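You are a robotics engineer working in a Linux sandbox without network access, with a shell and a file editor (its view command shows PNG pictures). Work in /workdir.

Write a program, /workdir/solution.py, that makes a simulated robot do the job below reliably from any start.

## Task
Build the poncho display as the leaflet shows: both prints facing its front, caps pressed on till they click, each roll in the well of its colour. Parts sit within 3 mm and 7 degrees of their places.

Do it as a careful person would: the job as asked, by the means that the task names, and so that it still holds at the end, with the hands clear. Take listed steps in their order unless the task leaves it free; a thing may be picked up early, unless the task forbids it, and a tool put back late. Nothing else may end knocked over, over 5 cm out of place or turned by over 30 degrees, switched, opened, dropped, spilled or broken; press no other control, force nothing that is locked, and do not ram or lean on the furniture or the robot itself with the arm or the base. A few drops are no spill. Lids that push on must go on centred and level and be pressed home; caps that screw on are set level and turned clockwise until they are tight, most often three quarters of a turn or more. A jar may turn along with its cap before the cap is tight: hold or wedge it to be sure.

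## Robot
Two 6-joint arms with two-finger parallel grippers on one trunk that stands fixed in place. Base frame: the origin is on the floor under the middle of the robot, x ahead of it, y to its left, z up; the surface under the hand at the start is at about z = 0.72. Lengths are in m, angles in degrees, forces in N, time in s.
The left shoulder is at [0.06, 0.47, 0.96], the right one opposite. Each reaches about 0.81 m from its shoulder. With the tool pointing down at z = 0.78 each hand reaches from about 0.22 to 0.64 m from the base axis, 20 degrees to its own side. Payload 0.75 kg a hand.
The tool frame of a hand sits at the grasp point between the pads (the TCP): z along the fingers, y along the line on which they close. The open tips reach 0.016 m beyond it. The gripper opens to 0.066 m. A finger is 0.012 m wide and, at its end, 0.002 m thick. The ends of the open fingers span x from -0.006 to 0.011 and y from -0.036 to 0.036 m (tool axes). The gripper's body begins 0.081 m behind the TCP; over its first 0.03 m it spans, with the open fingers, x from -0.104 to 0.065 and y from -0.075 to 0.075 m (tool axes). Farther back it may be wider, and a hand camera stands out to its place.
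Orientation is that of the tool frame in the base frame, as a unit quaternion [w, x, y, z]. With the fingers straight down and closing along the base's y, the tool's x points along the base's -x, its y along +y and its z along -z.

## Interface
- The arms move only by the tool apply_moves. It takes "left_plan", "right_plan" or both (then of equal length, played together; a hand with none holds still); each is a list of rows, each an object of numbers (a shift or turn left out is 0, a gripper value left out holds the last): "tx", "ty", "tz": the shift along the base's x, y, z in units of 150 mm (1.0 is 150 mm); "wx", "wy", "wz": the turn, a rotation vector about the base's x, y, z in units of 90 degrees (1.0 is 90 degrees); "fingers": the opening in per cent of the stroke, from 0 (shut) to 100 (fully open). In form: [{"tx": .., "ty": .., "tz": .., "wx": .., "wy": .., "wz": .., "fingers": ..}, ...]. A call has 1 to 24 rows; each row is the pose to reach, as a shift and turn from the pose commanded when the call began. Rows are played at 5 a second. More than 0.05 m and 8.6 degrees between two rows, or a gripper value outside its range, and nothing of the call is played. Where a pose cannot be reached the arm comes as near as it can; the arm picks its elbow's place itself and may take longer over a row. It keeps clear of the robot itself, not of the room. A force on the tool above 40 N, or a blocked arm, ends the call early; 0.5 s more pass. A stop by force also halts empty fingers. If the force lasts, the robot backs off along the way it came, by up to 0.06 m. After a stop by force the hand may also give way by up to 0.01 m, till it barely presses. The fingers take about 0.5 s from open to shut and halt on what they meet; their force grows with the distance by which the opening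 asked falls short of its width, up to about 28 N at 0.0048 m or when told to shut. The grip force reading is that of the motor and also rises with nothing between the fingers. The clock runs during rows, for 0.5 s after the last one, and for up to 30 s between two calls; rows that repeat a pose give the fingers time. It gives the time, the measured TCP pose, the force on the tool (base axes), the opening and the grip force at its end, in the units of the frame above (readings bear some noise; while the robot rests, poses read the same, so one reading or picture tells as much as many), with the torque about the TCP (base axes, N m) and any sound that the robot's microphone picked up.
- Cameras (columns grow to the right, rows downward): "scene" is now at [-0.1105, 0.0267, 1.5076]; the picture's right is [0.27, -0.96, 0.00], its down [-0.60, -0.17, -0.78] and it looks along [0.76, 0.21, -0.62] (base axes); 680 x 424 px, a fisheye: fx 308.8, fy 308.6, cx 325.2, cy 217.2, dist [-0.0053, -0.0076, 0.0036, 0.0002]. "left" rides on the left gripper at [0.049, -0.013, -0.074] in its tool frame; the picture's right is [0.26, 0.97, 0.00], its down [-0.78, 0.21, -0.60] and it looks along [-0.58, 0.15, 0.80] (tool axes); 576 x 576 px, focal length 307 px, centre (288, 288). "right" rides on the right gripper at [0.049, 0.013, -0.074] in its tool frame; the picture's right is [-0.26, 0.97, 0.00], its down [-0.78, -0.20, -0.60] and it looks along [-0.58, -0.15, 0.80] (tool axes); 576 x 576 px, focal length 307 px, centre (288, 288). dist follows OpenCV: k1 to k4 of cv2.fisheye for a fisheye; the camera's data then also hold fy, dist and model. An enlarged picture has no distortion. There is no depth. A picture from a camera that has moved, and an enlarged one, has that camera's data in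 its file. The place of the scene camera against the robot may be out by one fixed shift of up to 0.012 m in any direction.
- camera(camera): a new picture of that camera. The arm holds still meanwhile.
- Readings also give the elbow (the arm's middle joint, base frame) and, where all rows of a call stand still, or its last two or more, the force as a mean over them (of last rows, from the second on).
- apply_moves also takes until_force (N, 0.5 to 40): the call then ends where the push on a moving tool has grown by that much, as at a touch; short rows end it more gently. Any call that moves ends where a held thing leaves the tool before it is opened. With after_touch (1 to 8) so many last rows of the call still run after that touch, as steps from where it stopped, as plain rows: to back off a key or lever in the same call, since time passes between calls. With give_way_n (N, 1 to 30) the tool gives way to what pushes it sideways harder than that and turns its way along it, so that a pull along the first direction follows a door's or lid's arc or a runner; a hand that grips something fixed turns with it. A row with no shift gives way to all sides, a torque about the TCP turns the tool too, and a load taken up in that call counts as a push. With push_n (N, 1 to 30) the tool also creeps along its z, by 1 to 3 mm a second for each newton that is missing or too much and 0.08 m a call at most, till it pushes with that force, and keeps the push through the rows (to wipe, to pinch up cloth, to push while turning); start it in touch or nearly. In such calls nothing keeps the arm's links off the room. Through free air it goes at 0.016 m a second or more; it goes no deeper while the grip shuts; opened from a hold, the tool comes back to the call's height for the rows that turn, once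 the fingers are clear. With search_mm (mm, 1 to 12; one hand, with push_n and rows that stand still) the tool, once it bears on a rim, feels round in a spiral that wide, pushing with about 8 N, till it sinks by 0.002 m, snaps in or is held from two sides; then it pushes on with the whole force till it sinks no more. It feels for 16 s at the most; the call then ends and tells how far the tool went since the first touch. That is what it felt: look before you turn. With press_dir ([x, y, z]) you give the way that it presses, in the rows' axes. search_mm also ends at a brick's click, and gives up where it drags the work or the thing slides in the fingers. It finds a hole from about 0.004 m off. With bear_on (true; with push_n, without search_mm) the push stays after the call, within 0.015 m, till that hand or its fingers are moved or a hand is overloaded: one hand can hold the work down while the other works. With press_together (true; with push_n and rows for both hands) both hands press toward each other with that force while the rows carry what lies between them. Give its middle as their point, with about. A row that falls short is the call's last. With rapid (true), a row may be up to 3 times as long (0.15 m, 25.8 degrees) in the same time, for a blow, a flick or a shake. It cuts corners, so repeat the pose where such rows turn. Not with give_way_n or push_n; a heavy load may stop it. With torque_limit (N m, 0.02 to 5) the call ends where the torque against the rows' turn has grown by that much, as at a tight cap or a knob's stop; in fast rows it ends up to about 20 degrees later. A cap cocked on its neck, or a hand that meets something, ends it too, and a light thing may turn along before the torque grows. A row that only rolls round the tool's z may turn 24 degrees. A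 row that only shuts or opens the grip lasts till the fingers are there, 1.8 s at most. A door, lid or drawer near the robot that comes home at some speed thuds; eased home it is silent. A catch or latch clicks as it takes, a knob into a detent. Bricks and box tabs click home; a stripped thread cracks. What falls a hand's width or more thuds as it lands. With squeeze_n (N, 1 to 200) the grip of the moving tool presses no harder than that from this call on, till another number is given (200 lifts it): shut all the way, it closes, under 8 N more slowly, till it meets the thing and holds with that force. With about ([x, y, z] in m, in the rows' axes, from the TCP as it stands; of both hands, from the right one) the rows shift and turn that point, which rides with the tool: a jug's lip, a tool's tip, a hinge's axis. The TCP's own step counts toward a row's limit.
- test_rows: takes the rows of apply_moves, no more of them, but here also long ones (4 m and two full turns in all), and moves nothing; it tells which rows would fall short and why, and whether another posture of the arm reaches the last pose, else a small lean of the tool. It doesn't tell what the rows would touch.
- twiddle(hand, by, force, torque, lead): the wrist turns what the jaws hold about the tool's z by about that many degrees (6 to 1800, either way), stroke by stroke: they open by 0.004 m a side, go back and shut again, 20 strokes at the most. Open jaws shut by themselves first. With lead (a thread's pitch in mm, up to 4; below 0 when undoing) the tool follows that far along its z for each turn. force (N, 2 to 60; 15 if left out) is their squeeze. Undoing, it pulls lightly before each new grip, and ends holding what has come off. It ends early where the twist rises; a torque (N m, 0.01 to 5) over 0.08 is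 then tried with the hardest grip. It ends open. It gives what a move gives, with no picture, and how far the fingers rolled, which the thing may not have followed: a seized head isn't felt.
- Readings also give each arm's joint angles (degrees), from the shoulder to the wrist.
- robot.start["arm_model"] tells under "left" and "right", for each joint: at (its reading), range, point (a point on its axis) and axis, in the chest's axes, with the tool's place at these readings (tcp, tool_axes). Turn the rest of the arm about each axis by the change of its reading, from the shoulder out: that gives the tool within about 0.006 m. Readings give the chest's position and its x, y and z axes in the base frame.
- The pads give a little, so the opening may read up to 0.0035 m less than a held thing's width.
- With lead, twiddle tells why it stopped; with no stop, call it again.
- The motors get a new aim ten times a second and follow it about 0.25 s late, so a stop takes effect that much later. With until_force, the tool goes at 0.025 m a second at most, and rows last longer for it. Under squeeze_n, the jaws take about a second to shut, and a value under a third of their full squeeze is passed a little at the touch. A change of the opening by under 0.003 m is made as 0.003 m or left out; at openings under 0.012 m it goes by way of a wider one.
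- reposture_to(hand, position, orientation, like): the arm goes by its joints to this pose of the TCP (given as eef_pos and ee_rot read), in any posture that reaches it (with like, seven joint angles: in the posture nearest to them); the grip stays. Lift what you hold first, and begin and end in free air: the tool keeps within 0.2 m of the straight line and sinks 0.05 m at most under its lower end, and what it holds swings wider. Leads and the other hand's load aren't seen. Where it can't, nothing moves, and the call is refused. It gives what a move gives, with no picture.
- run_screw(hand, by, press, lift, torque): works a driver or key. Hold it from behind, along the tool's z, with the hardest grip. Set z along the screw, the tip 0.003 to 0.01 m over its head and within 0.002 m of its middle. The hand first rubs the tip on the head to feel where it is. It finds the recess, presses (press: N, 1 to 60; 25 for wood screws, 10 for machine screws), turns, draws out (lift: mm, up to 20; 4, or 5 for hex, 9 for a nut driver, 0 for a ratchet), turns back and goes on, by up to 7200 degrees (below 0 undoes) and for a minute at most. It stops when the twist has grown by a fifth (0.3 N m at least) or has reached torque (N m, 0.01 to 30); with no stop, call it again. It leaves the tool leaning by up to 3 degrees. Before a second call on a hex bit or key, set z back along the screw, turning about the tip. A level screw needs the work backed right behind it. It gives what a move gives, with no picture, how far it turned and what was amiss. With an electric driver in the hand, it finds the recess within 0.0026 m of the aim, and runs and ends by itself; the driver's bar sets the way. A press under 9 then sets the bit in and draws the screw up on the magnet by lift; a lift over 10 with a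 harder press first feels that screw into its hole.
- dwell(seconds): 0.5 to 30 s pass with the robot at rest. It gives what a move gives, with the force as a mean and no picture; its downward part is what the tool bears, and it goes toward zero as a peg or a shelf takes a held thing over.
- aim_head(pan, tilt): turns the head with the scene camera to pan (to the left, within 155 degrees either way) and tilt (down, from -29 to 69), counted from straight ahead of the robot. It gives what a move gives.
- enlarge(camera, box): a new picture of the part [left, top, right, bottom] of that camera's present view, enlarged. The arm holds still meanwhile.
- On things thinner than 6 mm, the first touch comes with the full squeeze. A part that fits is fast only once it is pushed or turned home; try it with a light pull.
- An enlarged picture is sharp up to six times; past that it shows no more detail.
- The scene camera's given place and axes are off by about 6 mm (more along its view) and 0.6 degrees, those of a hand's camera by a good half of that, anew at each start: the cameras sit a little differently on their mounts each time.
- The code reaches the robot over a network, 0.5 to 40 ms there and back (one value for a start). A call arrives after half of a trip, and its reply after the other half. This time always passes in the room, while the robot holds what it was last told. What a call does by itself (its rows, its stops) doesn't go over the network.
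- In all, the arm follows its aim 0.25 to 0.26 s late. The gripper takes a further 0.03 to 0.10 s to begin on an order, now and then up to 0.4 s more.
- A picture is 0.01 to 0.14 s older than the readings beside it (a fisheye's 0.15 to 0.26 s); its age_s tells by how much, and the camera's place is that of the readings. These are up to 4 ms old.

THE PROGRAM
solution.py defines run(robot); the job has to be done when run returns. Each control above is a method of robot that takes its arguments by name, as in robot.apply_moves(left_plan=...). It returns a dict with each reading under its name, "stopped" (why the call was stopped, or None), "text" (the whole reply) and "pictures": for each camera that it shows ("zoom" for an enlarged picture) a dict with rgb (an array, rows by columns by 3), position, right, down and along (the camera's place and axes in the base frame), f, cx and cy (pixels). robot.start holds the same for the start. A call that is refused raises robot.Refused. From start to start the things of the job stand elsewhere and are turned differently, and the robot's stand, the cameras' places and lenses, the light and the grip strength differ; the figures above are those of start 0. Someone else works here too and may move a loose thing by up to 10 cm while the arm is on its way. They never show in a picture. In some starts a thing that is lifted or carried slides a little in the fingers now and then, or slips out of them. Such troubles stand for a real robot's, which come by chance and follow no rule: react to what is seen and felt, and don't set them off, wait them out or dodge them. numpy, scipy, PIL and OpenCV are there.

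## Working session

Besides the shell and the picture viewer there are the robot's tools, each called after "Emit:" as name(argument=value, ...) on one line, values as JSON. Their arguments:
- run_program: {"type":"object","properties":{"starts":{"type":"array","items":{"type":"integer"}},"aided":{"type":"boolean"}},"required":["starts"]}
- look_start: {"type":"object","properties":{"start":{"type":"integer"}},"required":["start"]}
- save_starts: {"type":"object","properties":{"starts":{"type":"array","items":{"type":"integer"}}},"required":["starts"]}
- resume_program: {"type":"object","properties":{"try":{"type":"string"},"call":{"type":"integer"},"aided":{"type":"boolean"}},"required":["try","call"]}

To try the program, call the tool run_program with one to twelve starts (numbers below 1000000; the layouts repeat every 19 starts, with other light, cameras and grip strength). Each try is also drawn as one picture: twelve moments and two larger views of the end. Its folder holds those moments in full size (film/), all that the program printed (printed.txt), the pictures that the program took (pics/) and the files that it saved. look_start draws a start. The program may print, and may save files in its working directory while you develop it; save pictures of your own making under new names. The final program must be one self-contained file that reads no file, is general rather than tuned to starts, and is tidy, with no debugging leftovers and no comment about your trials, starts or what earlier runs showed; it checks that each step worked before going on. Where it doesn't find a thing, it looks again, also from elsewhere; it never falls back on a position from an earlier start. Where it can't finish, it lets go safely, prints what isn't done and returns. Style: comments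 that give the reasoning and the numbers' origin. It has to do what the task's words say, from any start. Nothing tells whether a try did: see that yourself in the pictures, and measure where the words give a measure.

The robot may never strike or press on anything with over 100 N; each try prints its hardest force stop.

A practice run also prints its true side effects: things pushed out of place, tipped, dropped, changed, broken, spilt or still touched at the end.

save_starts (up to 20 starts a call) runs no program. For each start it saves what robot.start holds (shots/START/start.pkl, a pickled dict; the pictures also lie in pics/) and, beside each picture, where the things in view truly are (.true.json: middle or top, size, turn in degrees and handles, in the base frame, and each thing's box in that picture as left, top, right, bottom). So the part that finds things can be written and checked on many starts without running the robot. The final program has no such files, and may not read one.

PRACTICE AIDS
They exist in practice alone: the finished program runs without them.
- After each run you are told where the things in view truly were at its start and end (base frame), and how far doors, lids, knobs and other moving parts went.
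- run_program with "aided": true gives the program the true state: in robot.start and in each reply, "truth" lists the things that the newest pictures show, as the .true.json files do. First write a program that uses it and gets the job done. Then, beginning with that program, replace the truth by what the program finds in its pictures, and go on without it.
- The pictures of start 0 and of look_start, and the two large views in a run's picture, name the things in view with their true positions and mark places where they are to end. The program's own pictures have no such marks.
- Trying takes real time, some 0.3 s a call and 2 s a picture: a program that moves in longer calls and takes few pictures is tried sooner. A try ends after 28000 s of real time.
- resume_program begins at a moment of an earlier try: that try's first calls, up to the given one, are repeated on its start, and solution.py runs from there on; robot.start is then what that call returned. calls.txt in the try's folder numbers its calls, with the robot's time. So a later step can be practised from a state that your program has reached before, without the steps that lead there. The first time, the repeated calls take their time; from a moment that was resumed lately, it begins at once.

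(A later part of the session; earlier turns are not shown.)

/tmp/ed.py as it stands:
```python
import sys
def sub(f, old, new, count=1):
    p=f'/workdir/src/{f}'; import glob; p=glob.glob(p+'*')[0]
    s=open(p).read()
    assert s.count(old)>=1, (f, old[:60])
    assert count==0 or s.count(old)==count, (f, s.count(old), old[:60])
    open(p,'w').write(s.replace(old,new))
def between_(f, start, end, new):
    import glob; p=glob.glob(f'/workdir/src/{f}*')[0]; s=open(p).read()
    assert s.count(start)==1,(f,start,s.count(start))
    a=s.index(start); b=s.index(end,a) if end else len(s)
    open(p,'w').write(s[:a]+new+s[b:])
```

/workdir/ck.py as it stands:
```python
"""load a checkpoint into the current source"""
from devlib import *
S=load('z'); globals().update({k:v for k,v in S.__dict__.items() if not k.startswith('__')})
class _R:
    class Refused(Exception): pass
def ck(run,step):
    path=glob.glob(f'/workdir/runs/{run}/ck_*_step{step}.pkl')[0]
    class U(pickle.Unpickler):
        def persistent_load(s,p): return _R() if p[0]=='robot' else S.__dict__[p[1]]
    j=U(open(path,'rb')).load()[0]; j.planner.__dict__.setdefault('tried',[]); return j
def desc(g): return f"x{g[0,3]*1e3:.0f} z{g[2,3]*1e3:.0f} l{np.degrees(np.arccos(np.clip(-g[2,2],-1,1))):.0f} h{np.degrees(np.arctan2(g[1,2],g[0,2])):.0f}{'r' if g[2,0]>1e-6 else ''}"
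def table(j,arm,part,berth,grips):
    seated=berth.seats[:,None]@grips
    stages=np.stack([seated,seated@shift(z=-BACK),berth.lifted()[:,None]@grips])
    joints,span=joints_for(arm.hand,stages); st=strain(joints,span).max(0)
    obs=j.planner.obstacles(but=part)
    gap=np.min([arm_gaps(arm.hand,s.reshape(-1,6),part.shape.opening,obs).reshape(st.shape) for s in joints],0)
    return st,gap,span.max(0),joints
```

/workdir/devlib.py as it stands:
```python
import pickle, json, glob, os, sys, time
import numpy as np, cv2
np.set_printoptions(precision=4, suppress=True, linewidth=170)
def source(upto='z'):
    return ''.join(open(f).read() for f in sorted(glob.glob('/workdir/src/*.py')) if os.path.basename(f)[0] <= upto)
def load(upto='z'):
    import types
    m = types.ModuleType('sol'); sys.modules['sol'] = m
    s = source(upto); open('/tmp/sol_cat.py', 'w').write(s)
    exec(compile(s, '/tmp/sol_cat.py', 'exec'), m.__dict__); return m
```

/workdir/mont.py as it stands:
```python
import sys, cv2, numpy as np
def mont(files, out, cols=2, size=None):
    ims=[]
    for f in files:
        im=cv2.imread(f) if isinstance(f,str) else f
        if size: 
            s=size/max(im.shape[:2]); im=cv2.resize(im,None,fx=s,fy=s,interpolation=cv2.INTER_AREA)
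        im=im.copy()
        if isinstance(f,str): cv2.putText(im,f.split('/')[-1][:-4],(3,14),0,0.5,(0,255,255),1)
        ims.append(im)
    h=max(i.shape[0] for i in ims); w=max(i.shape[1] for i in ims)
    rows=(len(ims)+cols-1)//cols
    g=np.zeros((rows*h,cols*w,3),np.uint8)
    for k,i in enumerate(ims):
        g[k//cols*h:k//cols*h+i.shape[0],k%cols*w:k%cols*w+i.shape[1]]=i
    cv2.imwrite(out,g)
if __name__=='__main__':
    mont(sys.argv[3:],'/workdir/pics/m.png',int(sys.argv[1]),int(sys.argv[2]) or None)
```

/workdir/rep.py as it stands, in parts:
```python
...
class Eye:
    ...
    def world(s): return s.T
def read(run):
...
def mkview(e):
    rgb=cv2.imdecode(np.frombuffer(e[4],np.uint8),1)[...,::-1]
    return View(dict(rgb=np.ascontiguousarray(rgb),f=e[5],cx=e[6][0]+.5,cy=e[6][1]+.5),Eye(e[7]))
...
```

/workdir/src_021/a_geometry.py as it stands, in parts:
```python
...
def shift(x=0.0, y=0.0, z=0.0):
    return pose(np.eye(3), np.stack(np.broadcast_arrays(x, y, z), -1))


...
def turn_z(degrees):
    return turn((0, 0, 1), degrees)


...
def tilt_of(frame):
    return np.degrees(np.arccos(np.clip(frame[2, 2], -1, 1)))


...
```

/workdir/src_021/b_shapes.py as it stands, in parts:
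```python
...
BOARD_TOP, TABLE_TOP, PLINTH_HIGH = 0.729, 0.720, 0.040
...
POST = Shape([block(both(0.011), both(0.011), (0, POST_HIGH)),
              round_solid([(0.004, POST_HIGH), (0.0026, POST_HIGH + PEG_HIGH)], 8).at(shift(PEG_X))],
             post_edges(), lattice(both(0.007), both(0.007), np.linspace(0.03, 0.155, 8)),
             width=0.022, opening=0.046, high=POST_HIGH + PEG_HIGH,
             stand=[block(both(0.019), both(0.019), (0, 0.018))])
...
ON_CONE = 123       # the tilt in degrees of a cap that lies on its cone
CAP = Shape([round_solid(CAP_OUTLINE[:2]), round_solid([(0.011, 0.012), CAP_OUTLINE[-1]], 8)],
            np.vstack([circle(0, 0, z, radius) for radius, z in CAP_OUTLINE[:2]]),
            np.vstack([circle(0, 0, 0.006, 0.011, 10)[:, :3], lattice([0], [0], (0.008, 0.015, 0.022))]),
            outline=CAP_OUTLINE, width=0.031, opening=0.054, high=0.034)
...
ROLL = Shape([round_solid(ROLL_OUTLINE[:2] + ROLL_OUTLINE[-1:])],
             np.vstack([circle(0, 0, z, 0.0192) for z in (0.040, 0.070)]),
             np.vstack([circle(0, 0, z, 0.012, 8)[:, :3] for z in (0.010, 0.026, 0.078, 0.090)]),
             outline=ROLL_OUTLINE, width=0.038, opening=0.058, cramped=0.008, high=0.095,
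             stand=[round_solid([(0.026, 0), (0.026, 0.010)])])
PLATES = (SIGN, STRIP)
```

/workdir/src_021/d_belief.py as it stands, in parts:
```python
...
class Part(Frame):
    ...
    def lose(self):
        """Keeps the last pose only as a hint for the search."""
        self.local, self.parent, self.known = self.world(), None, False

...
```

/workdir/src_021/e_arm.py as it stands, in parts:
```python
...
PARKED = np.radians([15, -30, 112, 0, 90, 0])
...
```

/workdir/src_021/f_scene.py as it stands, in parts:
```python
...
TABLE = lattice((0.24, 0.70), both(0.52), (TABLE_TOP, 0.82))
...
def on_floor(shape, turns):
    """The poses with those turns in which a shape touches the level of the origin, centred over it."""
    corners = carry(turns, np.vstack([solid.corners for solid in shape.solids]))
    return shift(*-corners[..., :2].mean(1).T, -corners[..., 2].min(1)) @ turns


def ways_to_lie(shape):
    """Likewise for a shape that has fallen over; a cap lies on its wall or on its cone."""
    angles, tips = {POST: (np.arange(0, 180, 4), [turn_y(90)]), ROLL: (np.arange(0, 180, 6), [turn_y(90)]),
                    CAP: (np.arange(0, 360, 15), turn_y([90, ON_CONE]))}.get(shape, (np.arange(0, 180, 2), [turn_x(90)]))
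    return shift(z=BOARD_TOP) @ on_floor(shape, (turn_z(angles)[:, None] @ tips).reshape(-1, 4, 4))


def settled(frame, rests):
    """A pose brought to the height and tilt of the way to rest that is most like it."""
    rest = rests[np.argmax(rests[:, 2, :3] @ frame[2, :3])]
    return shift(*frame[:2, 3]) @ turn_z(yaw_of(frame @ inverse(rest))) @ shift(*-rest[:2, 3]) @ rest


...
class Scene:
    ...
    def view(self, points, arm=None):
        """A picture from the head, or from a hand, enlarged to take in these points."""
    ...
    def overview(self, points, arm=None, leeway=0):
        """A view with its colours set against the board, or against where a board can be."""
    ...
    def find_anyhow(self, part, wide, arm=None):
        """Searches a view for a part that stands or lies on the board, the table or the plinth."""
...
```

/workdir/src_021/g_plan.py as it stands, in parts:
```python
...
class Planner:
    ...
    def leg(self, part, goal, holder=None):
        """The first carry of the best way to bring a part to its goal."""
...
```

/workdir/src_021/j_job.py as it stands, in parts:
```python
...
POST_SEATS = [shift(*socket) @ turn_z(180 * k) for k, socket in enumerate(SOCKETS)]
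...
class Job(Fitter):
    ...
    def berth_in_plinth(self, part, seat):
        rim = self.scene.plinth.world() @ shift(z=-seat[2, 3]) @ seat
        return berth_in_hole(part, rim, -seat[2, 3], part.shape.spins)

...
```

```bash
cd /workdir && sed -n 233,300p runs/021_start88/dev.txt | cut -c1-150 | grep -v "^ *File\|^    " | awk 'NR<4 || /v[0-9]+ s post|FIND|LOSE|CONFIRM post|LEG/' | head -50; python3 - <<'EOF'
import cv2,numpy as np,glob
ims=[]
for s in (90,88,80,94,113,102):
    im=cv2.imread(f'/workdir/runs/021_start{s}/film.png'); ims.append(cv2.resize(im[-400:],None,fx=.75,fy=.75,interpolation=cv2.INTER_AREA))
cv2.imwrite('/workdir/pics/m.png',np.vstack([np.hstack(ims[i:i+2]) for i in (0,2,4)]))
EOF
```

```text
[132   168s] FORCED DROP post [ 0.53 -0.36  0.96]
[133   169s]    text: apply_moves ['heard: thud'] None
[135   171s]    reposture left 0.7s moved [0. 0. 0.]
[137   173s] LOSE post at [0.53, -0.295, 0.909] yaw -180 tilt 1 0.0s cpu
[142   181s]    fit v52 s post n=227 share=0.03 d=[ 2.8 -4.1 -0.1  0.1 -0.1  1. ] 0.2s
[142   181s]    fit v52 s post n=227 share=0.06 d=[ -2.3 -30.   -0.3  -0.1  -0.    6.4] 0.2s
[142   181s] CONFIRM post -100 0.4s cpu
[144   181s]    fit v54 s post n=117 share=0.19 d=[  3.5  -0.4  -0.    0.1   0.1 -13.4] 0.1s
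[144   181s]    fit v54 s post n=91 share=0.36 d=[-6.7  1.2  0.  -0.1 -0.2 -8.6] 0.1s
[144   181s]    fit v54 s post n=87 share=0.26 d=[ 1.3  6.6  0.  -0.2  0.1 -7.6] 0.1s
[144   181s]    fit v54 s post n=125 share=0.19 d=[ 1.1  2.8  0.2 -0.1 -0.2 -5.5] 0.1s
[145   181s]    fit v55 s post n=116 share=0.16 d=[-1.7 -1.2 -0.1 -0.1  0.1  3.3] 0.2s
[145   181s]    fit v55 s post n=123 share=0.16 d=[-0.5 -3.9 -0.   0.5  0.1 -0.2] 0.1s
[145   181s]    fit v55 s post n=116 share=0.14 d=[ 1.1  0.2  0.  -0.4 -0.2  0.9] 0.1s
[145   181s]    fit v55 s post n=134 share=0.18 d=[ -1.2  -2.3   0.   -0.1   0.1 -14.3] 0.1s
[146   181s]    fit v56 s post n=136 share=0.17 d=[ 2.9  0.2  0.1 -0.  -0.   0.1] 0.1s
[146   181s]    fit v56 s post n=165 share=0.13 d=[-2.6 -1.1  0.  -0.1 -0.2 -5.9] 0.1s
[146   181s]    fit v56 s post n=135 share=0.17 d=[ -1.   -2.4  -0.    0.2  -0.1 -13.5] 0.1s
[146   181s]    fit v56 s post n=143 share=0.16 d=[ 7.8 -2.8 -0.1  0.   0.1 -3.1] 0.1s
[146   181s] FIND post not found 2.5s cpu
[147   181s]    fit v57 s post n=88 share=0.58 d=[-6.1  3.6  5.6  1.7  3.3  1.9] 1.3s
[147   181s]    fit v57 s post n=86 share=0.63 d=[-11.7   7.2   7.2  -1.4  -1.4   2.9] 1.2s
[147   181s]    fit v57 s post n=59 share=0.63 d=[ 3.2  5.8  2.9  1.7 -2.7  0.7] 1.1s
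[147   181s]    fit v57 s post n=44 share=0.79 d=[ 2.3 -2.5 -1.1  6.5 11.  -0.9] 0.9s
[147   181s]    fit v57 s post n=27 share=0.83 d=[15.1  5.1  1.7 -2.7  8.6  2.9] 0.3s
[147   181s]    fit v57 s post n=22 share=0.84 d=[ 1.5  1.5 -0.3 -2.  -2.2  3.4] 0.1s
[147   181s]    fit v57 s post n=22 share=0.84 d=[ 1.5 -1.5 -0.3 -2.2  2.   3.4] 0.1s
[147   181s]    fit v57 s post n=35 share=0.67 d=[ 4.5 -5.4 -5.6  1.5  1.4 -4. ] 0.1s
[147   181s]    fit v57 s post n=22 share=0.84 d=[-1.5  1.5 -0.3  2.2 -2.   3.4] 0.1s
[147   181s]    fit v57 s post n=23 share=0.95 d=[ 78.1  69.7 -30.9  13.3 -19.4   9.9] 0.1s
[147   181s]    fit v57 s post n=16 share=0.75 d=[-10.2  10.1  -0.9   4.5   3.2  -2.5] 0.1s
[147   181s]    fit v57 s post n=53 share=0.57 d=[15.7 15.3 12.9  1.4 -1.6  3.5] 0.1s
[147   181s]    fit v57 s post n=35 share=0.61 d=[ 5.2 -3.5  3.  -0.8 -0.5  1.3] 0.1s
[147   181s] CONFIRM post 0 0.7s cpu
[147   181s] FIND post at [0.501, -0.346, 0.739] yaw 134 tilt 94 6.6s cpu
[147   181s] LEG post cost inf  0.1s cpu
[147   181s] LEG post cost inf  0.1s cpu
```

View /workdir/pics/m.png

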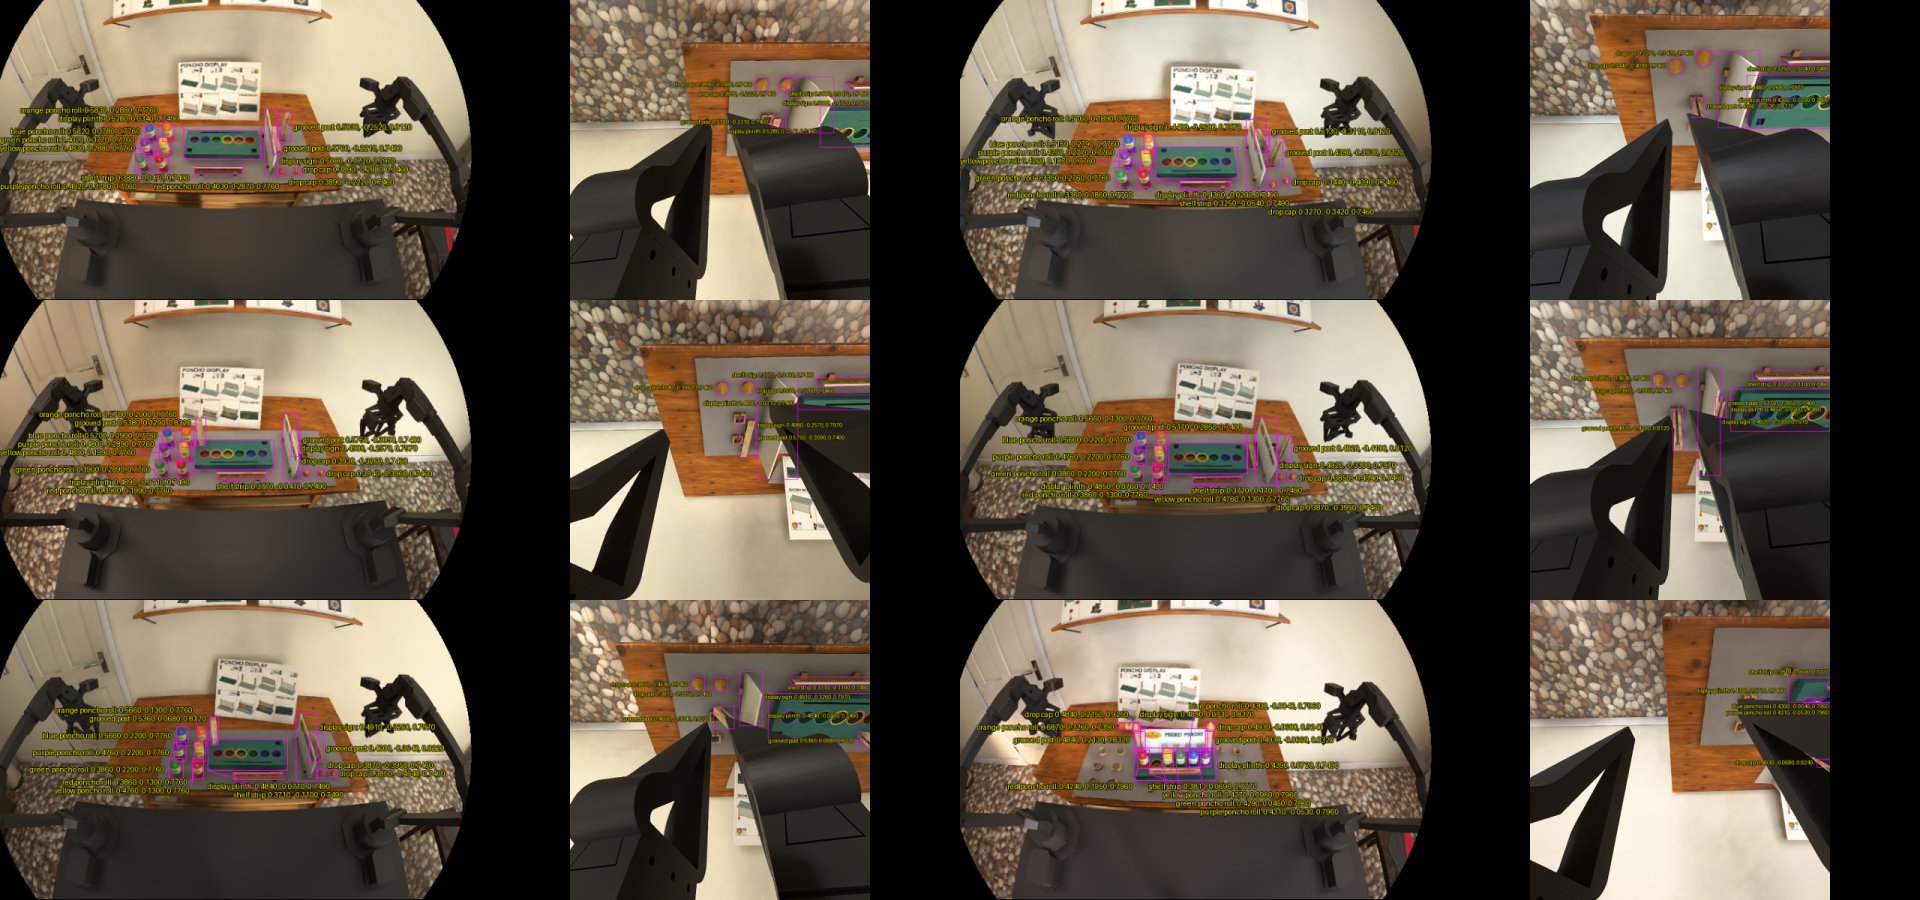

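```bash
cd /workdir && sed -n '686,800p' runs/021_start113/dev.txt | grep "FIND\|LEG\|CONFIRM post" | head -8 | cut -c1-140; sed -n '686,800p' runs/021_start113/dev.txt | grep -o "fit v[0-9]* . post n=[0-9]* share=[0-9.]*" | awk '{print $2,$5,$6}' | tr '\n' ';' | cut -c1-700; echo; grep -n "FIND orange\|FORCED\|TROUBLE\|LEG orange" runs/021_start102/dev.txt | grep -v "not found" | cut -c1-140 | head -30
```

```text
[283   430s] CONFIRM post -71 0.4s cpu
[287   430s] FIND post not found 2.0s cpu
[288   430s] CONFIRM post 18 0.5s cpu
[288   430s] FIND post at [0.455, -0.415, 0.738] yaw -93 tilt 91 8.3s cpu
[288   430s] LEG post cost inf  0.1s cpu
[288   430s] LEG post cost inf  0.1s cpu
[289   430s] LEG post cost inf  0.1s cpu
[289   430s] LEG post cost inf  0.1s cpu
v109 n=185 share=0.11;v109 n=228 share=0.09;v112 n=110 share=0.27;v112 n=129 share=0.18;v112 n=124 share=0.18;v112 n=101 share=0.22;v113 n=111 share=0.04;v113 n=120 share=0.02;v113 n=168 share=0.01;v113 n=170 share=0.02;v114 n=62 share=0.78;v114 n=52 share=0.74;v114 n=38 share=0.83;v114 n=49 share=0.72;v114 n=64 share=0.77;v114 n=64 share=0.78;v114 n=62 share=0.81;v114 n=77 share=0.65;v114 n=48 share=0.81;v114 n=32 share=0.66;v114 n=33 share=0.75;v114 n=59 share=0.65;v114 n=35 share=0.66;

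25:[ 11     4s] FIND orange roll at [0.521, 0.321, 0.729] yaw -0 tilt 0 0.4s cpu
829:[349   544s] LEG orange roll cost 0.2 left home [x0 z55 lean22 head-120 rolled] 0.6s cpu
854:[360   572s] FORCED DROP purple roll [0.45 0.39 1.05]
859:[364   576s] TROUBLE ^^^^^^^^^^^^^^^^^^^^^^^^^^^^^^^
1111:[461   754s] FORCED DROP blue roll [0.52 0.41 0.99]
1116:[465   758s] TROUBLE ^^^^^^^^^^^^^^^^^^^^^^^^^^^^^^^
1643:[689  1167s] FIND orange roll at [0.252, 0.13, 0.729] yaw -0 tilt 1 1.4s cpu
1644:[689  1167s] LEG orange roll cost 3.6 left home [x0 z75 lean58 head-135] 1.2s cpu
1652:[692  1175s] TROUBLE ", line 2522, in fit_roll
1729:[724  1211s] FIND orange roll at [0.429, 0.146, 0.777] yaw 1 tilt 14 1.9s cpu
1730:[724  1211s] LEG orange roll cost 6.9 left home [x0 z87 lean31 head15 rolled] 0.7s cpu
1737:[727  1231s] LEG orange roll cost 7.6 left home [x0 z87 lean40 head30 rolled] 1.8s cpu
1745:[730  1236s] TROUBLE ", line 2522, in fit_roll
1820:[761  1274s] FIND orange roll at [0.422, 0.147, 0.759] yaw 1 tilt 13 1.5s cpu
1821:[761  1274s] LEG orange roll cost 24.0 left home [x0 z87 lean40 head45 rolled] 1.1s cpu
1829:[764  1296s] TROUBLE ", line 2522, in fit_roll
1906:[796  1328s] FIND orange roll at [0.423, 0.144, 0.764] yaw 1 tilt 14 1.3s cpu
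1907:[796  1328s] LEG orange roll cost 9.6 left home [x-3 z92 lean35 head30 rolled] 1.1s cpu
1915:[799  1347s] TROUBLE ", line 2522, in fit_roll
1992:[831  1379s] FIND orange roll at [0.429, 0.144, 0.77] yaw 1 tilt 10 1.6s cpu
1993:[831  1379s] LEG orange roll cost 9.6 left home [x-3 z90 lean52 head45 rolled] 1.5s cpu
2001:[834  1402s] TROUBLE ", line 2522, in fit_roll
2076:[865  1436s] FIND orange roll at [0.442, 0.134, 0.777] yaw 0 tilt 7 0.7s cpu
2077:[865  1436s] LEG orange roll cost 6.6 left home [x-4 z90 lean52 head15] 0.6s cpu
2085:[869  1458s] TROUBLE ", line 2522, in fit_roll
2479:[1046  1713s] FIND orange roll at [0.336, -0.342, 0.733] yaw -0 tilt 6 2.1s cpu
2480:[1046  1713s] LEG orange roll cost 10.4 right rest [x0 z55 lean0 head0] -> [x-2 z81 lean22 head0 rolled] 1.4s cpu
2488:[1050  1738s] TROUBLE ", line 2522, in fit_roll
2686:[1146  1889s] FIND orange roll at [0.251, 0.145, 0.75] yaw 90 tilt 87 1.5s cpu
2687:[1146  1889s] LEG orange roll cost 12.1 left home [x-3 z80 lean35 head15 rolled] 1.3s cpu
```

```bash
cd /workdir && for l in 1643 1729 2479 2686; do sed -n "$((l-1))p" runs/021_start102/dev.txt | cut -c1-100; done; sed -n '1640,1643p' runs/021_start102/dev.txt | cut -c1-120;  V=$(for l in 1643 1729 2479 2686; do head -$l runs/021_start102/dev.txt | grep -o "fit v[0-9]*" | tail -1 | cut -c6-; done | tr '\n' ' '); echo $V; set -- $V; python3 rep.py 021_start88 4 400 54n 57b 021_start113:112n 114b 021_start102:${1}b ${2}b ${3}b ${4}b
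```

```text
[689  1167s]    fit v361 l orange roll n=61 share=0.64 d=[ 0.  -0.1  0.1 -0.1  1.3 -0. ] 0.1s
[724  1211s]    fit v389 l orange roll n=19 share=0.91 d=[ 4.5  5.4 17.1  8.9 10.4 -0. ] 0.6s
[1046  1713s]    fit v641 r orange roll n=132 share=0.57 d=[-4.3 -0.   4.4 -5.1  3.7 -0. ] 0.6s
[1146  1889s] CONFIRM orange roll 19 0.2s cpu
[689  1167s]    fit v361 l orange roll n=61 share=0.64 d=[-2.3  0.4  0.1 -0.1  1.4 -0. ] 0.2s
[689  1167s]    fit v361 l orange roll n=62 share=0.61 d=[-13.7  -3.4   0.   -0.1   1.4  -0. ] 0.1s
[689  1167s]    fit v361 l orange roll n=61 share=0.64 d=[ 0.  -0.1  0.1 -0.1  1.3 -0. ] 0.1s
[689  1167s] FIND orange roll at [0.252, 0.13, 0.729] yaw -0 tilt 1 1.4s cpu
361 389 641 716
```

View /workdir/pics/m.png

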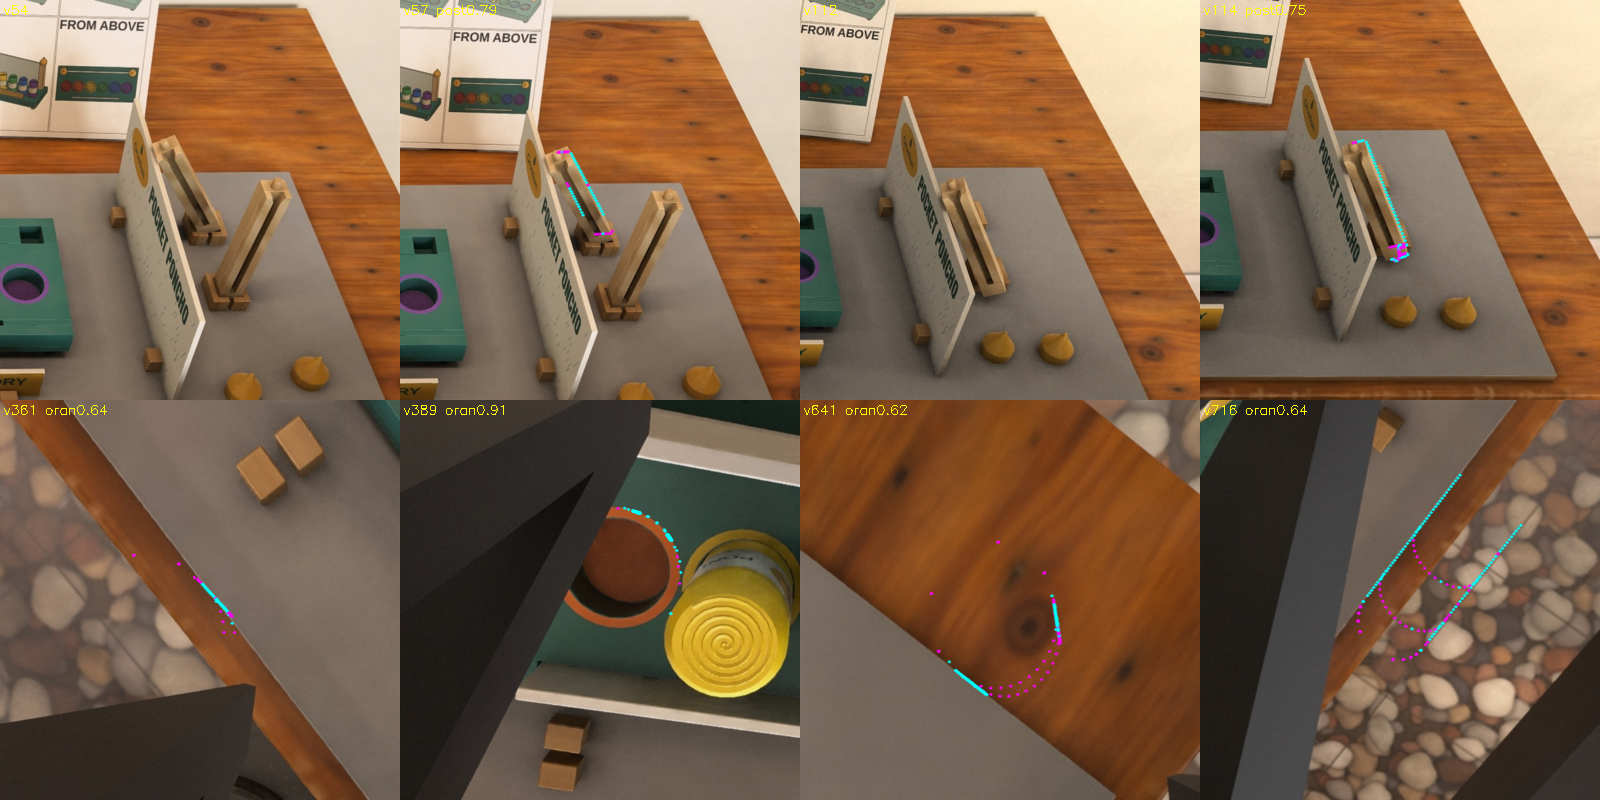

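```bash
cd /workdir && sed -n 214,257p src/c_vision.py; grep -n "def attitude" -A14 src/a_geometry.py; cat drop.py | head -40; for f in runs/021_*/dev.txt runs/020_*/dev.txt; do awk '/STEP 2/{on=1} on && /fit v/{last=$0} on && /FIND .* at /{print FILENAME, last, $0}' $f; done | sed 's/runs.//; s/.dev.txt//; s/d=\[[^]]*\]//; s/\[ *[0-9]* *[0-9]*s\]//g; s/  */ /g' | cut -c1-150 | grep -v "start102.*orange"
```

```text
def candidates(view, shape, likeness, rests, allowed):
    """Searches a view for a shape, by its colour and edges, in each of the ways it may rest.

    allowed(points) tells where in the base frame its middle may be. Gives poses, the best first."""
    eye = view.eye.world()
    camera, stride = inverse(eye), 3
    # Its middle lies on or near a pixel of its colour, even where other things hide that spot.
    near = 7 + int(0.3 * np.ptp(shape.coloured, axis=0).max() * view.focal / max(eye[2, 3] - BOARD_TOP, 0.3))
    rows, columns = np.nonzero(cv2.dilate(likeness, np.ones((near, near)))[::stride, ::stride] > 0.5)
    rays = np.c_[(np.c_[columns, rows] * stride - view.centre) / view.focal, np.ones(len(rows))] @ eye[:3, :3].T
    rays, found = rays[rays[:, 2] < -0.2], []
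    for rest in rests:
        middle = carry(rest, shape.coloured).mean(0)
        places = eye[:3, 3] + rays * (middle[2] - eye[2, 3]) / rays[:, 2:]
        places = places[allowed(places)] - middle
        places = places[::len(places) // 4000 + 1]
        moves = (places @ camera[:3, :3].T).astype(np.float32)[:, None]
        probes = carry(camera @ rest, shape.coloured[::len(shape.coloured) // 20 + 1]).astype(np.float32)
        colour = view.read(likeness, view.pixels(moves + probes)).mean(1)
        # Within a tile of 12 cm the shape shows much the same edges.
        tiles = np.where(colour > 0.4, np.floor(places[:, :2] / 0.12 + 50) @ (100, 1), 0)
        for tile in np.unique(tiles[tiles > 0]):
            chosen = np.flatnonzero(tiles == tile)
            chosen = chosen[np.argsort(-colour[chosen])[:400]]
            relative = camera @ shift(*places[chosen[0]]) @ rest
            edges = visible_edges(view, shape, relative)
            if len(edges) >= 12:
                edges = edges[::len(edges) // 120 + 1]
                points = moves[chosen] - moves[chosen[0]] + carry(relative, edges[:, :3]).astype(np.float32)
                grain = view.read(view.grain(2.0), view.pixels(points))
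                score = (grain * doubled(view.trace(relative, edges)[1])).sum(-1).mean(1) + 0.4 * colour[chosen]
                found += [(score[k], shift(*places[chosen[k]]) @ rest) for k in np.argsort(-score)[:40:4]]
    return [frame for _, frame in sorted(found, key=lambda entry: -entry[0])[:400]]


def distinct(frames, points, gap, count):
    """The first few poses that put some points of a shape at least a gap apart."""
    kept = []
    for frame in frames:
        if all(np.linalg.norm(carry(frame, points) - carry(other, points), axis=1).mean() > gap for other in kept):
            kept.append(frame)
            if len(kept) == count:
                break
    return kept
228:def attitude(heading, lean, rolled=False):
229-    """The tool leaning from straight down toward a heading, its jaws level.
230-
231-    The hand camera is on the lower side, or on the upper one if the tool is rolled over."""
232-    return turn_z(heading) @ turn_y(180 - np.asarray(lean)) @ turn_z(180 * np.asarray(rolled))
233-
234-
235-# The gripper in the tool frame: the task's figures, and the rest as the scene camera shows it.
236-STROKE, TIP = 0.066, 0.016
237-FINGER = Solid.around([(x, y, z) for xs, thick, z in (((-0.006, 0.011), 0.003, TIP),
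238-                                                      ((-0.020, 0.030), 0.033, -0.055),
239-                                                      ((-0.020, 0.030), 0.036, -0.081))
240-                       for x in xs for y in (0, thick)])
241-MIRROR = np.diag([1.0, -1.0, 1.0, 1.0])
242-HOUSING = [
"""plan rate for fallen parts: drop.py kind n [seed]"""
from ck import *
RUNS=['020_start%d'%k for k in (71,80,88,94,46,102)]+[os.path.basename(d) for d in sorted(glob.glob('runs/019_start*'))]
def cases(kind,n,seed=0):
    rng=np.random.default_rng(seed); k=0
    while k<n:
        run=RUNS[rng.integers(len(RUNS))]
        step={'post':rng.integers(5,7),'cap':rng.integers(8,10),'roll':rng.integers(12,18)}[kind]
        try: j=ck(run,step)
        except Exception: continue
        sc=j.scene; pl=sc.plinth.world()
        for a in sc.arms: a.joints.reading=PARKED.copy()
        if any(j.held_by(a) for a in sc.arms) or not all(p.known for p in sc.parts): continue
        if kind=='roll':
            todo=[w for w in j.order_of_wells() if j.rolls[w] not in j.seats]
            if not todo: continue
            part=j.rolls[todo[0]]; goal=j.berth_in_plinth(part,ROLL_SEATS[todo[0]])
        elif kind=='post':
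            free=[s for s in POST_SEATS if not any(np.allclose(s,t) for t in j.seats.values())]
            if not free: continue
            part=j.nearest(sc.posts,(pl@free[0])[:3,3]); goal=j.berth_in_plinth(part,free[0])
        else:
            if len([p for p in sc.posts if p in j.seats])<2 or all(c in j.seats for c in sc.caps): continue
            post=[p for p in sc.posts if not any(c.parent is p for c in sc.caps)][0]; top=post.world()@PEG
            part=j.nearest(sc.caps,top[:3,3]); goal=Berth(top@ALL_ROUND,top[2,3]+PEG_HIGH+.014)
        a,b=part.world()[:2,3],goal.seats[0][:2,3]; rests=ways_to_lie(part.shape)
        things=[(s,0) for s,_ in j.planner.things(but=part)]
        for _ in range(200):
            xy=a+(b-a)*rng.random()**2+rng.normal(0,.045,2); F=shift(*xy)@turn_z(180*rng.integers(2))@rests[rng.integers(len(rests))]
            if kind=='post': F=F@turn_z(90*rng.integers(4))
            on=sc.over(sc.plinth,0)(np.array([[*xy,0]]))[0]
            if on: F=shift(z=PLINTH_HIGH+.0003)@F
            if gaps(F[None],part.shape.solids,things)[0]>0: break
        else: continue
        how='on' if on else 'free'
        if kind=='roll' and not on and rng.random()<.6:
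            d=np.cross(F[:3,2],(0,0,1))*rng.choice((-1,1)); Fs=shift(*(np.arange(0,.12,.001)[:,None]*d).T)@F; g=gaps(Fs,part.shape.solids,things)
            if (g<0).any(): F=Fs[max(np.argmax(g<0)-1,0)]; how='touch'
        part.put(F,FALLEN); k+=1
        yield j,part,goal,f'{run} s{step} {how} {F[:3,3].round(3).tolist()} ax {np.degrees(np.arctan2(F[1,2],F[0,2])):.0f} tilt {tilt_of(F):.0f}'
021_start102 fit v170 s purple roll n=132 share=0.84 0.0s FIND purple roll at [0.453, 0.31, 0.753] yaw -44 tilt 90 1.0s cpu
021_start102 fit v230 s blue roll n=154 share=0.77 0.1s FIND blue roll at [0.524, 0.436, 0.758] yaw -103 tilt 97 3.9s cpu
021_start113 fit v67 s post n=144 share=0.82 0.1s FIND post at [0.471, -0.12, 0.779] yaw 13 tilt 90 2.8s cpu
021_start113 fit v81 s post n=144 share=0.84 0.1s FIND post at [0.467, -0.117, 0.778] yaw -14 tilt 91 2.3s cpu
021_start113 fit v114 s post n=35 share=0.66 0.0s FIND post at [0.455, -0.415, 0.738] yaw -93 tilt 91 8.3s cpu
021_start46 fit v76 s post n=180 share=0.93 0.1s FIND post at [0.5, -0.303, 0.75] yaw 160 tilt 97 6.1s cpu
021_start46 fit v311 r orange roll n=104 share=0.70 0.1s FIND orange roll at [0.455, 0.201, 0.75] yaw 106 tilt 90 1.6s cpu
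021_start46 fit v345 s red roll n=157 share=0.70 0.1s FIND red roll at [0.366, 0.291, 0.75] yaw 0 tilt 89 3.9s cpu
021_start80 fit v123 r post n=51 share=0.96 0.1s FIND post at [0.655, -0.308, 0.74] yaw -100 tilt 90 3.7s cpu
021_start88 fit v57 s post n=35 share=0.61 0.1s FIND post at [0.501, -0.346, 0.739] yaw 134 tilt 94 6.6s cpu
021_start90 fit v59 s post n=70 share=0.64 0.1s FIND post at [0.489, -0.22, 0.746] yaw 88 tilt 90 9.2s cpu
021_start94 fit v63 s post n=223 share=0.69 0.1s FIND post at [0.595, -0.293, 0.737] yaw -24 tilt 90 10.4s cpu
021_start99 fit v147 s purple roll n=143 share=0.70 0.1s FIND purple roll at [0.484, 0.283, 0.729] yaw 0 tilt 0 0.6s cpu
021_start99 fit v181 s yellow roll n=161 share=0.76 0.0s FIND yellow roll at [0.48, 0.198, 0.759] yaw 89 tilt 89 3.4s cpu
021_start99 fit v190 s blue roll n=144 share=0.70 0.1s FIND blue roll at [0.454, 0.086, 0.793] yaw 119 tilt 89 1.8s cpu
021_start99 fit v231 s yellow roll n=106 share=0.82 0.1s FIND yellow roll at [0.426, 0.186, 0.752] yaw 71 tilt 89 3.2s cpu
020_start102 fit v215 l yellow roll n=106 share=0.83 0.1s FIND yellow roll at [0.419, 0.289, 0.75] yaw -18 tilt 89 1.9s cpu
020_start103 fit v94 s cap n=89 share=0.88 0.0s FIND cap at [0.495, -0.249, 0.729] yaw 0 tilt 0 0.6s cpu
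020_start109 fit v107 s cap n=77 share=0.87 0.0s FIND cap at [0.369, -0.131, 0.729] yaw 0 tilt 0 0.6s cpu
020_start109 fit v144 s red roll n=162 share=0.86 0.0s FIND red roll at [0.406, 0.291, 0.767] yaw 75 tilt 97 2.8s cpu
020_start109 fit v265 s blue roll n=124 share=0.76 0.0s FIND blue roll at [0.586, 0.382, 0.76] yaw -68 tilt 97 4.3s cpu
020_start46 fit v96 s cap n=88 share=0.95 0.0s FIND cap at [0.46, -0.346, 0.729] yaw 0 tilt 0 0.6s cpu
020_start71 fit v143 s red roll n=162 share=0.86 0.0s FIND red roll at [0.408, 0.292, 0.764] yaw 75 tilt 97 2.9s cpu
020_start88 fit v168 s green roll n=134 share=0.83 0.1s FIND green roll at [0.341, 0.273, 0.729] yaw 0 tilt 0 0.8s cpu
020_start90 fit v156 s red roll n=162 share=0.89 0.0s FIND red roll at [0.414, 0.291, 0.763] yaw 74 tilt 97 3.5s cpu
020_start99 fit v97 s cap n=81 share=0.96 0.0s FIND cap at [0.455, -0.265, 0.729] yaw 0 tilt 0 0.6s cpu
```

```bash
cd /workdir && cat > /tmp/e5.py <<'EOF'
exec(open('/tmp/ed.py').read())
between_('f_', 'def ways_to_lie(shape):', 'def settled(', '''def ways_to_lie(shape):
    """Likewise for a shape that has fallen; a cap lies on its wall or on its cone, and a post may lean."""
    sweeps = {POST: [(90, 180, 4), (65, 360, 8), (45, 360, 10), (25, 360, 15)], ROLL: [(90, 180, 6)],
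              CAP: [(90, 360, 15), (ON_CONE, 360, 15)]}.get(shape, [(90, 180, 2)])
    tip = turn_x if shape in PLATES else turn_y
    turns = np.vstack([turn_z(np.arange(0, end, step)) @ tip(tilt) for tilt, end, step in sweeps])
    return shift(z=BOARD_TOP) @ on_floor(shape, turns)


''')
EOF
python3 /tmp/e5.py && cat > /tmp/ft.py <<'EOF'
import sys; sys.path.insert(0,'/workdir')
from ck import *
from rep import read, mkview
def test(run,step,wide,close,which,truth):
    j=ck(run,step); sc=j.scene; V,F,M=read(run)
    for a in sc.arms: a.joints.reading=PARKED-a.joints.offset
    def mk(n):
        v=mkview(V[n]); v.eye=sc.eye; return v
    calls=[wide]
    sc.view=lambda p,arm=None: mk(calls.pop() if calls else close)
    part=min([p for p in sc.posts if p not in j.seats],key=lambda p:np.linalg.norm(p.world()[:2,3]-which)); part.lose()
    _tp=sc.try_pose
    def tp(view,part,frame,doubt):
        r=_tp(view,part,frame,doubt); W=view.eye.world()@r.relative
        if r.share>.45: print(f'    n={r.count} share={r.share:.2f} tilt {tilt_of(frame):.0f}->{tilt_of(W):.0f} mid',(W@[0,0,.083,1])[:3].round(3))
        return r
    sc.try_pose=tp
    t=time.process_time(); r=sc.find_anyhow(part,sc.overview(TABLE,leeway=.7))
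    print(run,r,'mid',(part.world()@[0,0,.083,1])[:3].round(3),'truth',truth,'tilt',round(tilt_of(part.world())),f'{time.process_time()-t:.0f}s')
    goal=j.berth_in_plinth(part,POST_SEATS[0]); t=time.process_time(); l=j.planner.leg(part,goal); print('  leg',l.cost,l.arm and (l.arm.hand,desc(l.grip),l.berth.kind),f'{time.process_time()-t:.0f}s')
test('021_start88',5,53,57,(.526,-.351),(.513,-.311,.812))
test('021_start113',6,110,114,(.483,-.41),(.46,-.364,.822))
test('021_start90',5,int(sys.argv[1]),59,(.499,-.252),(.576,-.221,.74))
test('021_start94',5,int(sys.argv[2]),63,(.568,-.41),(.517,-.285,.74))
EOF
for s in 90 94; do grep -n "FORCED" -A70 runs/021_start$s/dev.txt | grep -o "fit v[0-9]* s post\|FIND.*" | uniq | head -8| tr '\n' ';'; echo; done
```

```text
fit v52 s post;fit v54 s post;fit v55 s post;fit v56 s post;FIND post not found 2.7s cpu;fit v57 s post;fit v58 s post;fit v59 s post;
fit v56 s post;fit v58 s post;fit v59 s post;fit v60 s post;FIND post not found 3.3s cpu;fit v61 s post;fit v62 s post;fit v63 s post;
```

```bash
cd /workdir && python3 /tmp/ft.py 53 57 2>&1 | uniq | cut -c1-150
```

```text
021_start88 False mid [ 0.526 -0.36   0.812] truth (0.513, -0.311, 0.812) tilt 0 9s
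  leg 4.345567113382323 ('right', 'x0 z50 l49 h-90', 'rest') 1s
021_start113 False mid [ 0.475 -0.414  0.812] truth (0.46, -0.364, 0.822) tilt 0 14s
  leg 5.1899745509657125 ('right', 'x0 z50 l49 h-90', 'rest') 1s
021_start90 False mid [ 0.502 -0.253  0.812] truth (0.576, -0.221, 0.74) tilt 0 17s
  leg 0.48 ('right', 'x0 z110 l25 h-90', 'home') 0s
    n=168 share=0.51 tilt 65->80 mid [ 0.462 -0.273  0.777]
    n=158 share=0.58 tilt 65->63 mid [ 0.434 -0.264  0.803]
    n=149 share=0.48 tilt 65->81 mid [ 0.466 -0.273  0.784]
    n=157 share=0.52 tilt 65->67 mid [ 0.469 -0.267  0.8  ]
021_start94 False mid [ 0.562 -0.415  0.812] truth (0.517, -0.285, 0.74) tilt 0 24s
  leg 4.482568513172932 ('right', 'x0 z70 l37 h-90', 'rest') 1s
```

```bash
cd /workdir && cat >> /tmp/ft.py <<'EOF'
EOF
sed -i 's/^def test(run/_d=S.distinct\ndef dd(frames,pts,gap,n):\n    r=_d(frames,pts,gap,n)\n    if gap==.02 or VERB: print("   rough" if gap==.02 else "      fine",[((f@[0,0,.083,1])[:3].round(2).tolist(),round(tilt_of(f))) for f in r])\n    return r\nS.distinct=dd; VERB=1\ndef test(run/' /tmp/ft.py && python3 /tmp/ft.py 53 57 2>&1 | grep -v "fine \[\]" | cut -c1-170 | head -48
```

```text
   rough [([0.49, -0.31, 0.81], 0), ([0.47, -0.31, 0.81], 0), ([0.53, -0.33, 0.81], 0)]
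      fine [([0.47, -0.31, 0.81], 0), ([0.47, -0.31, 0.81], 0), ([0.47, -0.31, 0.81], 0), ([0.49, -0.33, 0.81], 0)]
      fine [([0.47, -0.31, 0.81], 0), ([0.47, -0.31, 0.81], 0), ([0.47, -0.31, 0.81], 0), ([0.49, -0.33, 0.81], 0)]
      fine [([0.52, -0.35, 0.81], 0), ([0.52, -0.33, 0.81], 0), ([0.51, -0.33, 0.81], 0), ([0.52, -0.35, 0.81], 0)]
   rough [([0.2, -0.09, 0.81], 25), ([0.2, -0.05, 0.81], 25), ([0.22, -0.19, 0.8], 45)]
   rough [([0.5, 0.11, 0.83], 45), ([0.53, -0.01, 0.83], 45), ([0.54, 0.1, 0.81], 65)]
   rough []
   rough [([0.8, 0.12, 0.81], 0), ([0.29, -0.66, 0.81], 0), ([0.24, -0.53, 0.81], 0)]
021_start88 False mid [ 0.526 -0.36   0.812] truth (0.513, -0.311, 0.812) tilt 0 10s
  leg 4.345567113382323 ('right', 'x0 z50 l49 h-90', 'rest') 1s
   rough [([0.61, -0.31, 0.81], 0), ([0.5, -0.39, 0.81], 0), ([0.39, -0.37, 0.81], 0)]
      fine [([0.5, -0.38, 0.81], 0), ([0.5, -0.38, 0.81], 0), ([0.5, -0.37, 0.81], 0), ([0.5, -0.4, 0.81], 0)]
   rough [([0.22, -0.16, 0.8], 45), ([0.22, -0.14, 0.8], 45), ([0.21, -0.18, 0.8], 45)]
   rough [([0.53, 0.04, 0.83], 45), ([0.57, 0.1, 0.81], 65), ([0.55, -0.07, 0.83], 45)]
   rough []
   rough [([0.33, -0.66, 0.81], 0), ([0.32, -0.68, 0.81], 0), ([0.33, -0.73, 0.81], 0)]
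021_start113 False mid [ 0.475 -0.414  0.812] truth (0.46, -0.364, 0.822) tilt 0 16s
  leg 5.1899745509657125 ('right', 'x0 z50 l49 h-90', 'rest') 1s
   rough [([0.5, -0.19, 0.81], 0), ([0.52, -0.2, 0.81], 0), ([0.46, -0.19, 0.81], 0)]
      fine [([0.5, -0.2, 0.81], 0), ([0.5, -0.2, 0.81], 0), ([0.52, -0.2, 0.81], 0), ([0.5, -0.2, 0.81], 0)]
      fine [([0.5, -0.2, 0.81], 0), ([0.5, -0.2, 0.81], 0), ([0.52, -0.2, 0.81], 0), ([0.53, -0.21, 0.81], 0)]
      fine [([0.49, -0.2, 0.81], 0), ([0.49, -0.2, 0.81], 0), ([0.49, -0.19, 0.81], 0), ([0.47, -0.19, 0.81], 0)]
   rough [([0.26, 0.02, 0.74], 90), ([0.2, 0.06, 0.81], 25), ([0.24, 0.01, 0.77], 65)]
   rough [([0.59, -0.1, 0.81], 65), ([0.63, 0.21, 0.77], 90), ([0.6, 0.2, 0.81], 65)]
   rough []
   rough [([0.5, -0.19, 0.81], 0), ([0.88, 0.29, 0.81], 0), ([0.52, -0.2, 0.81], 0)]
      fine [([0.5, -0.2, 0.81], 0), ([0.5, -0.2, 0.81], 0), ([0.52, -0.2, 0.81], 0), ([0.5, -0.2, 0.81], 0)]
      fine [([0.5, -0.2, 0.81], 0), ([0.5, -0.2, 0.81], 0), ([0.52, -0.2, 0.81], 0), ([0.53, -0.21, 0.81], 0)]
021_start90 False mid [ 0.502 -0.253  0.812] truth (0.576, -0.221, 0.74) tilt 0 15s
  leg 0.48 ('right', 'x0 z110 l25 h-90', 'home') 0s
   rough [([0.46, -0.27, 0.81], 0), ([0.44, -0.26, 0.81], 0), ([0.5, -0.27, 0.81], 0)]
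      fine [([0.44, -0.26, 0.81], 0), ([0.45, -0.26, 0.81], 0), ([0.45, -0.26, 0.81], 0), ([0.46, -0.27, 0.81], 0)]
      fine [([0.44, -0.26, 0.81], 0), ([0.45, -0.26, 0.81], 0), ([0.45, -0.26, 0.81], 0), ([0.46, -0.27, 0.81], 0)]
      fine [([0.48, -0.27, 0.81], 0), ([0.5, -0.27, 0.81], 0), ([0.51, -0.27, 0.81], 0), ([0.5, -0.27, 0.81], 0)]
   rough [([0.24, -0.25, 0.77], 65), ([0.23, -0.21, 0.8], 45), ([0.24, -0.21, 0.77], 65)]
   rough [([0.44, -0.26, 0.83], 45), ([0.44, -0.27, 0.81], 65), ([0.43, -0.25, 0.84], 25)]
      fine [([0.44, -0.25, 0.83], 45), ([0.47, -0.26, 0.81], 65), ([0.45, -0.25, 0.84], 25), ([0.45, -0.25, 0.84], 25)]
    n=168 share=0.51 tilt 65->80 mid [ 0.462 -0.273  0.777]
      fine [([0.43, -0.26, 0.81], 65), ([0.46, -0.26, 0.81], 65), ([0.44, -0.25, 0.83], 45), ([0.47, -0.26, 0.81], 65)]
    n=158 share=0.58 tilt 65->63 mid [ 0.434 -0.264  0.803]
    n=149 share=0.48 tilt 65->81 mid [ 0.466 -0.273  0.784]
    n=157 share=0.52 tilt 65->67 mid [ 0.469 -0.267  0.8  ]
      fine [([0.44, -0.25, 0.83], 45), ([0.45, -0.25, 0.84], 25), ([0.45, -0.25, 0.84], 25), ([0.44, -0.25, 0.84], 25)]
   rough [([0.44, -0.24, 0.84], 0), ([0.41, -0.24, 0.84], 0)]
      fine [([0.43, -0.26, 0.84], 0), ([0.42, -0.25, 0.84], 0), ([0.43, -0.26, 0.84], 0), ([0.43, -0.26, 0.84], 0)]
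      fine [([0.41, -0.25, 0.84], 0), ([0.43, -0.26, 0.84], 0), ([0.42, -0.25, 0.84], 0), ([0.43, -0.26, 0.84], 0)]
   rough [([0.47, -0.25, 0.81], 0), ([0.44, -0.26, 0.81], 0), ([0.23, 0.34, 0.81], 0)]
      fine [([0.44, -0.26, 0.81], 0), ([0.45, -0.26, 0.81], 0), ([0.45, -0.26, 0.81], 0), ([0.46, -0.27, 0.81], 0)]
```

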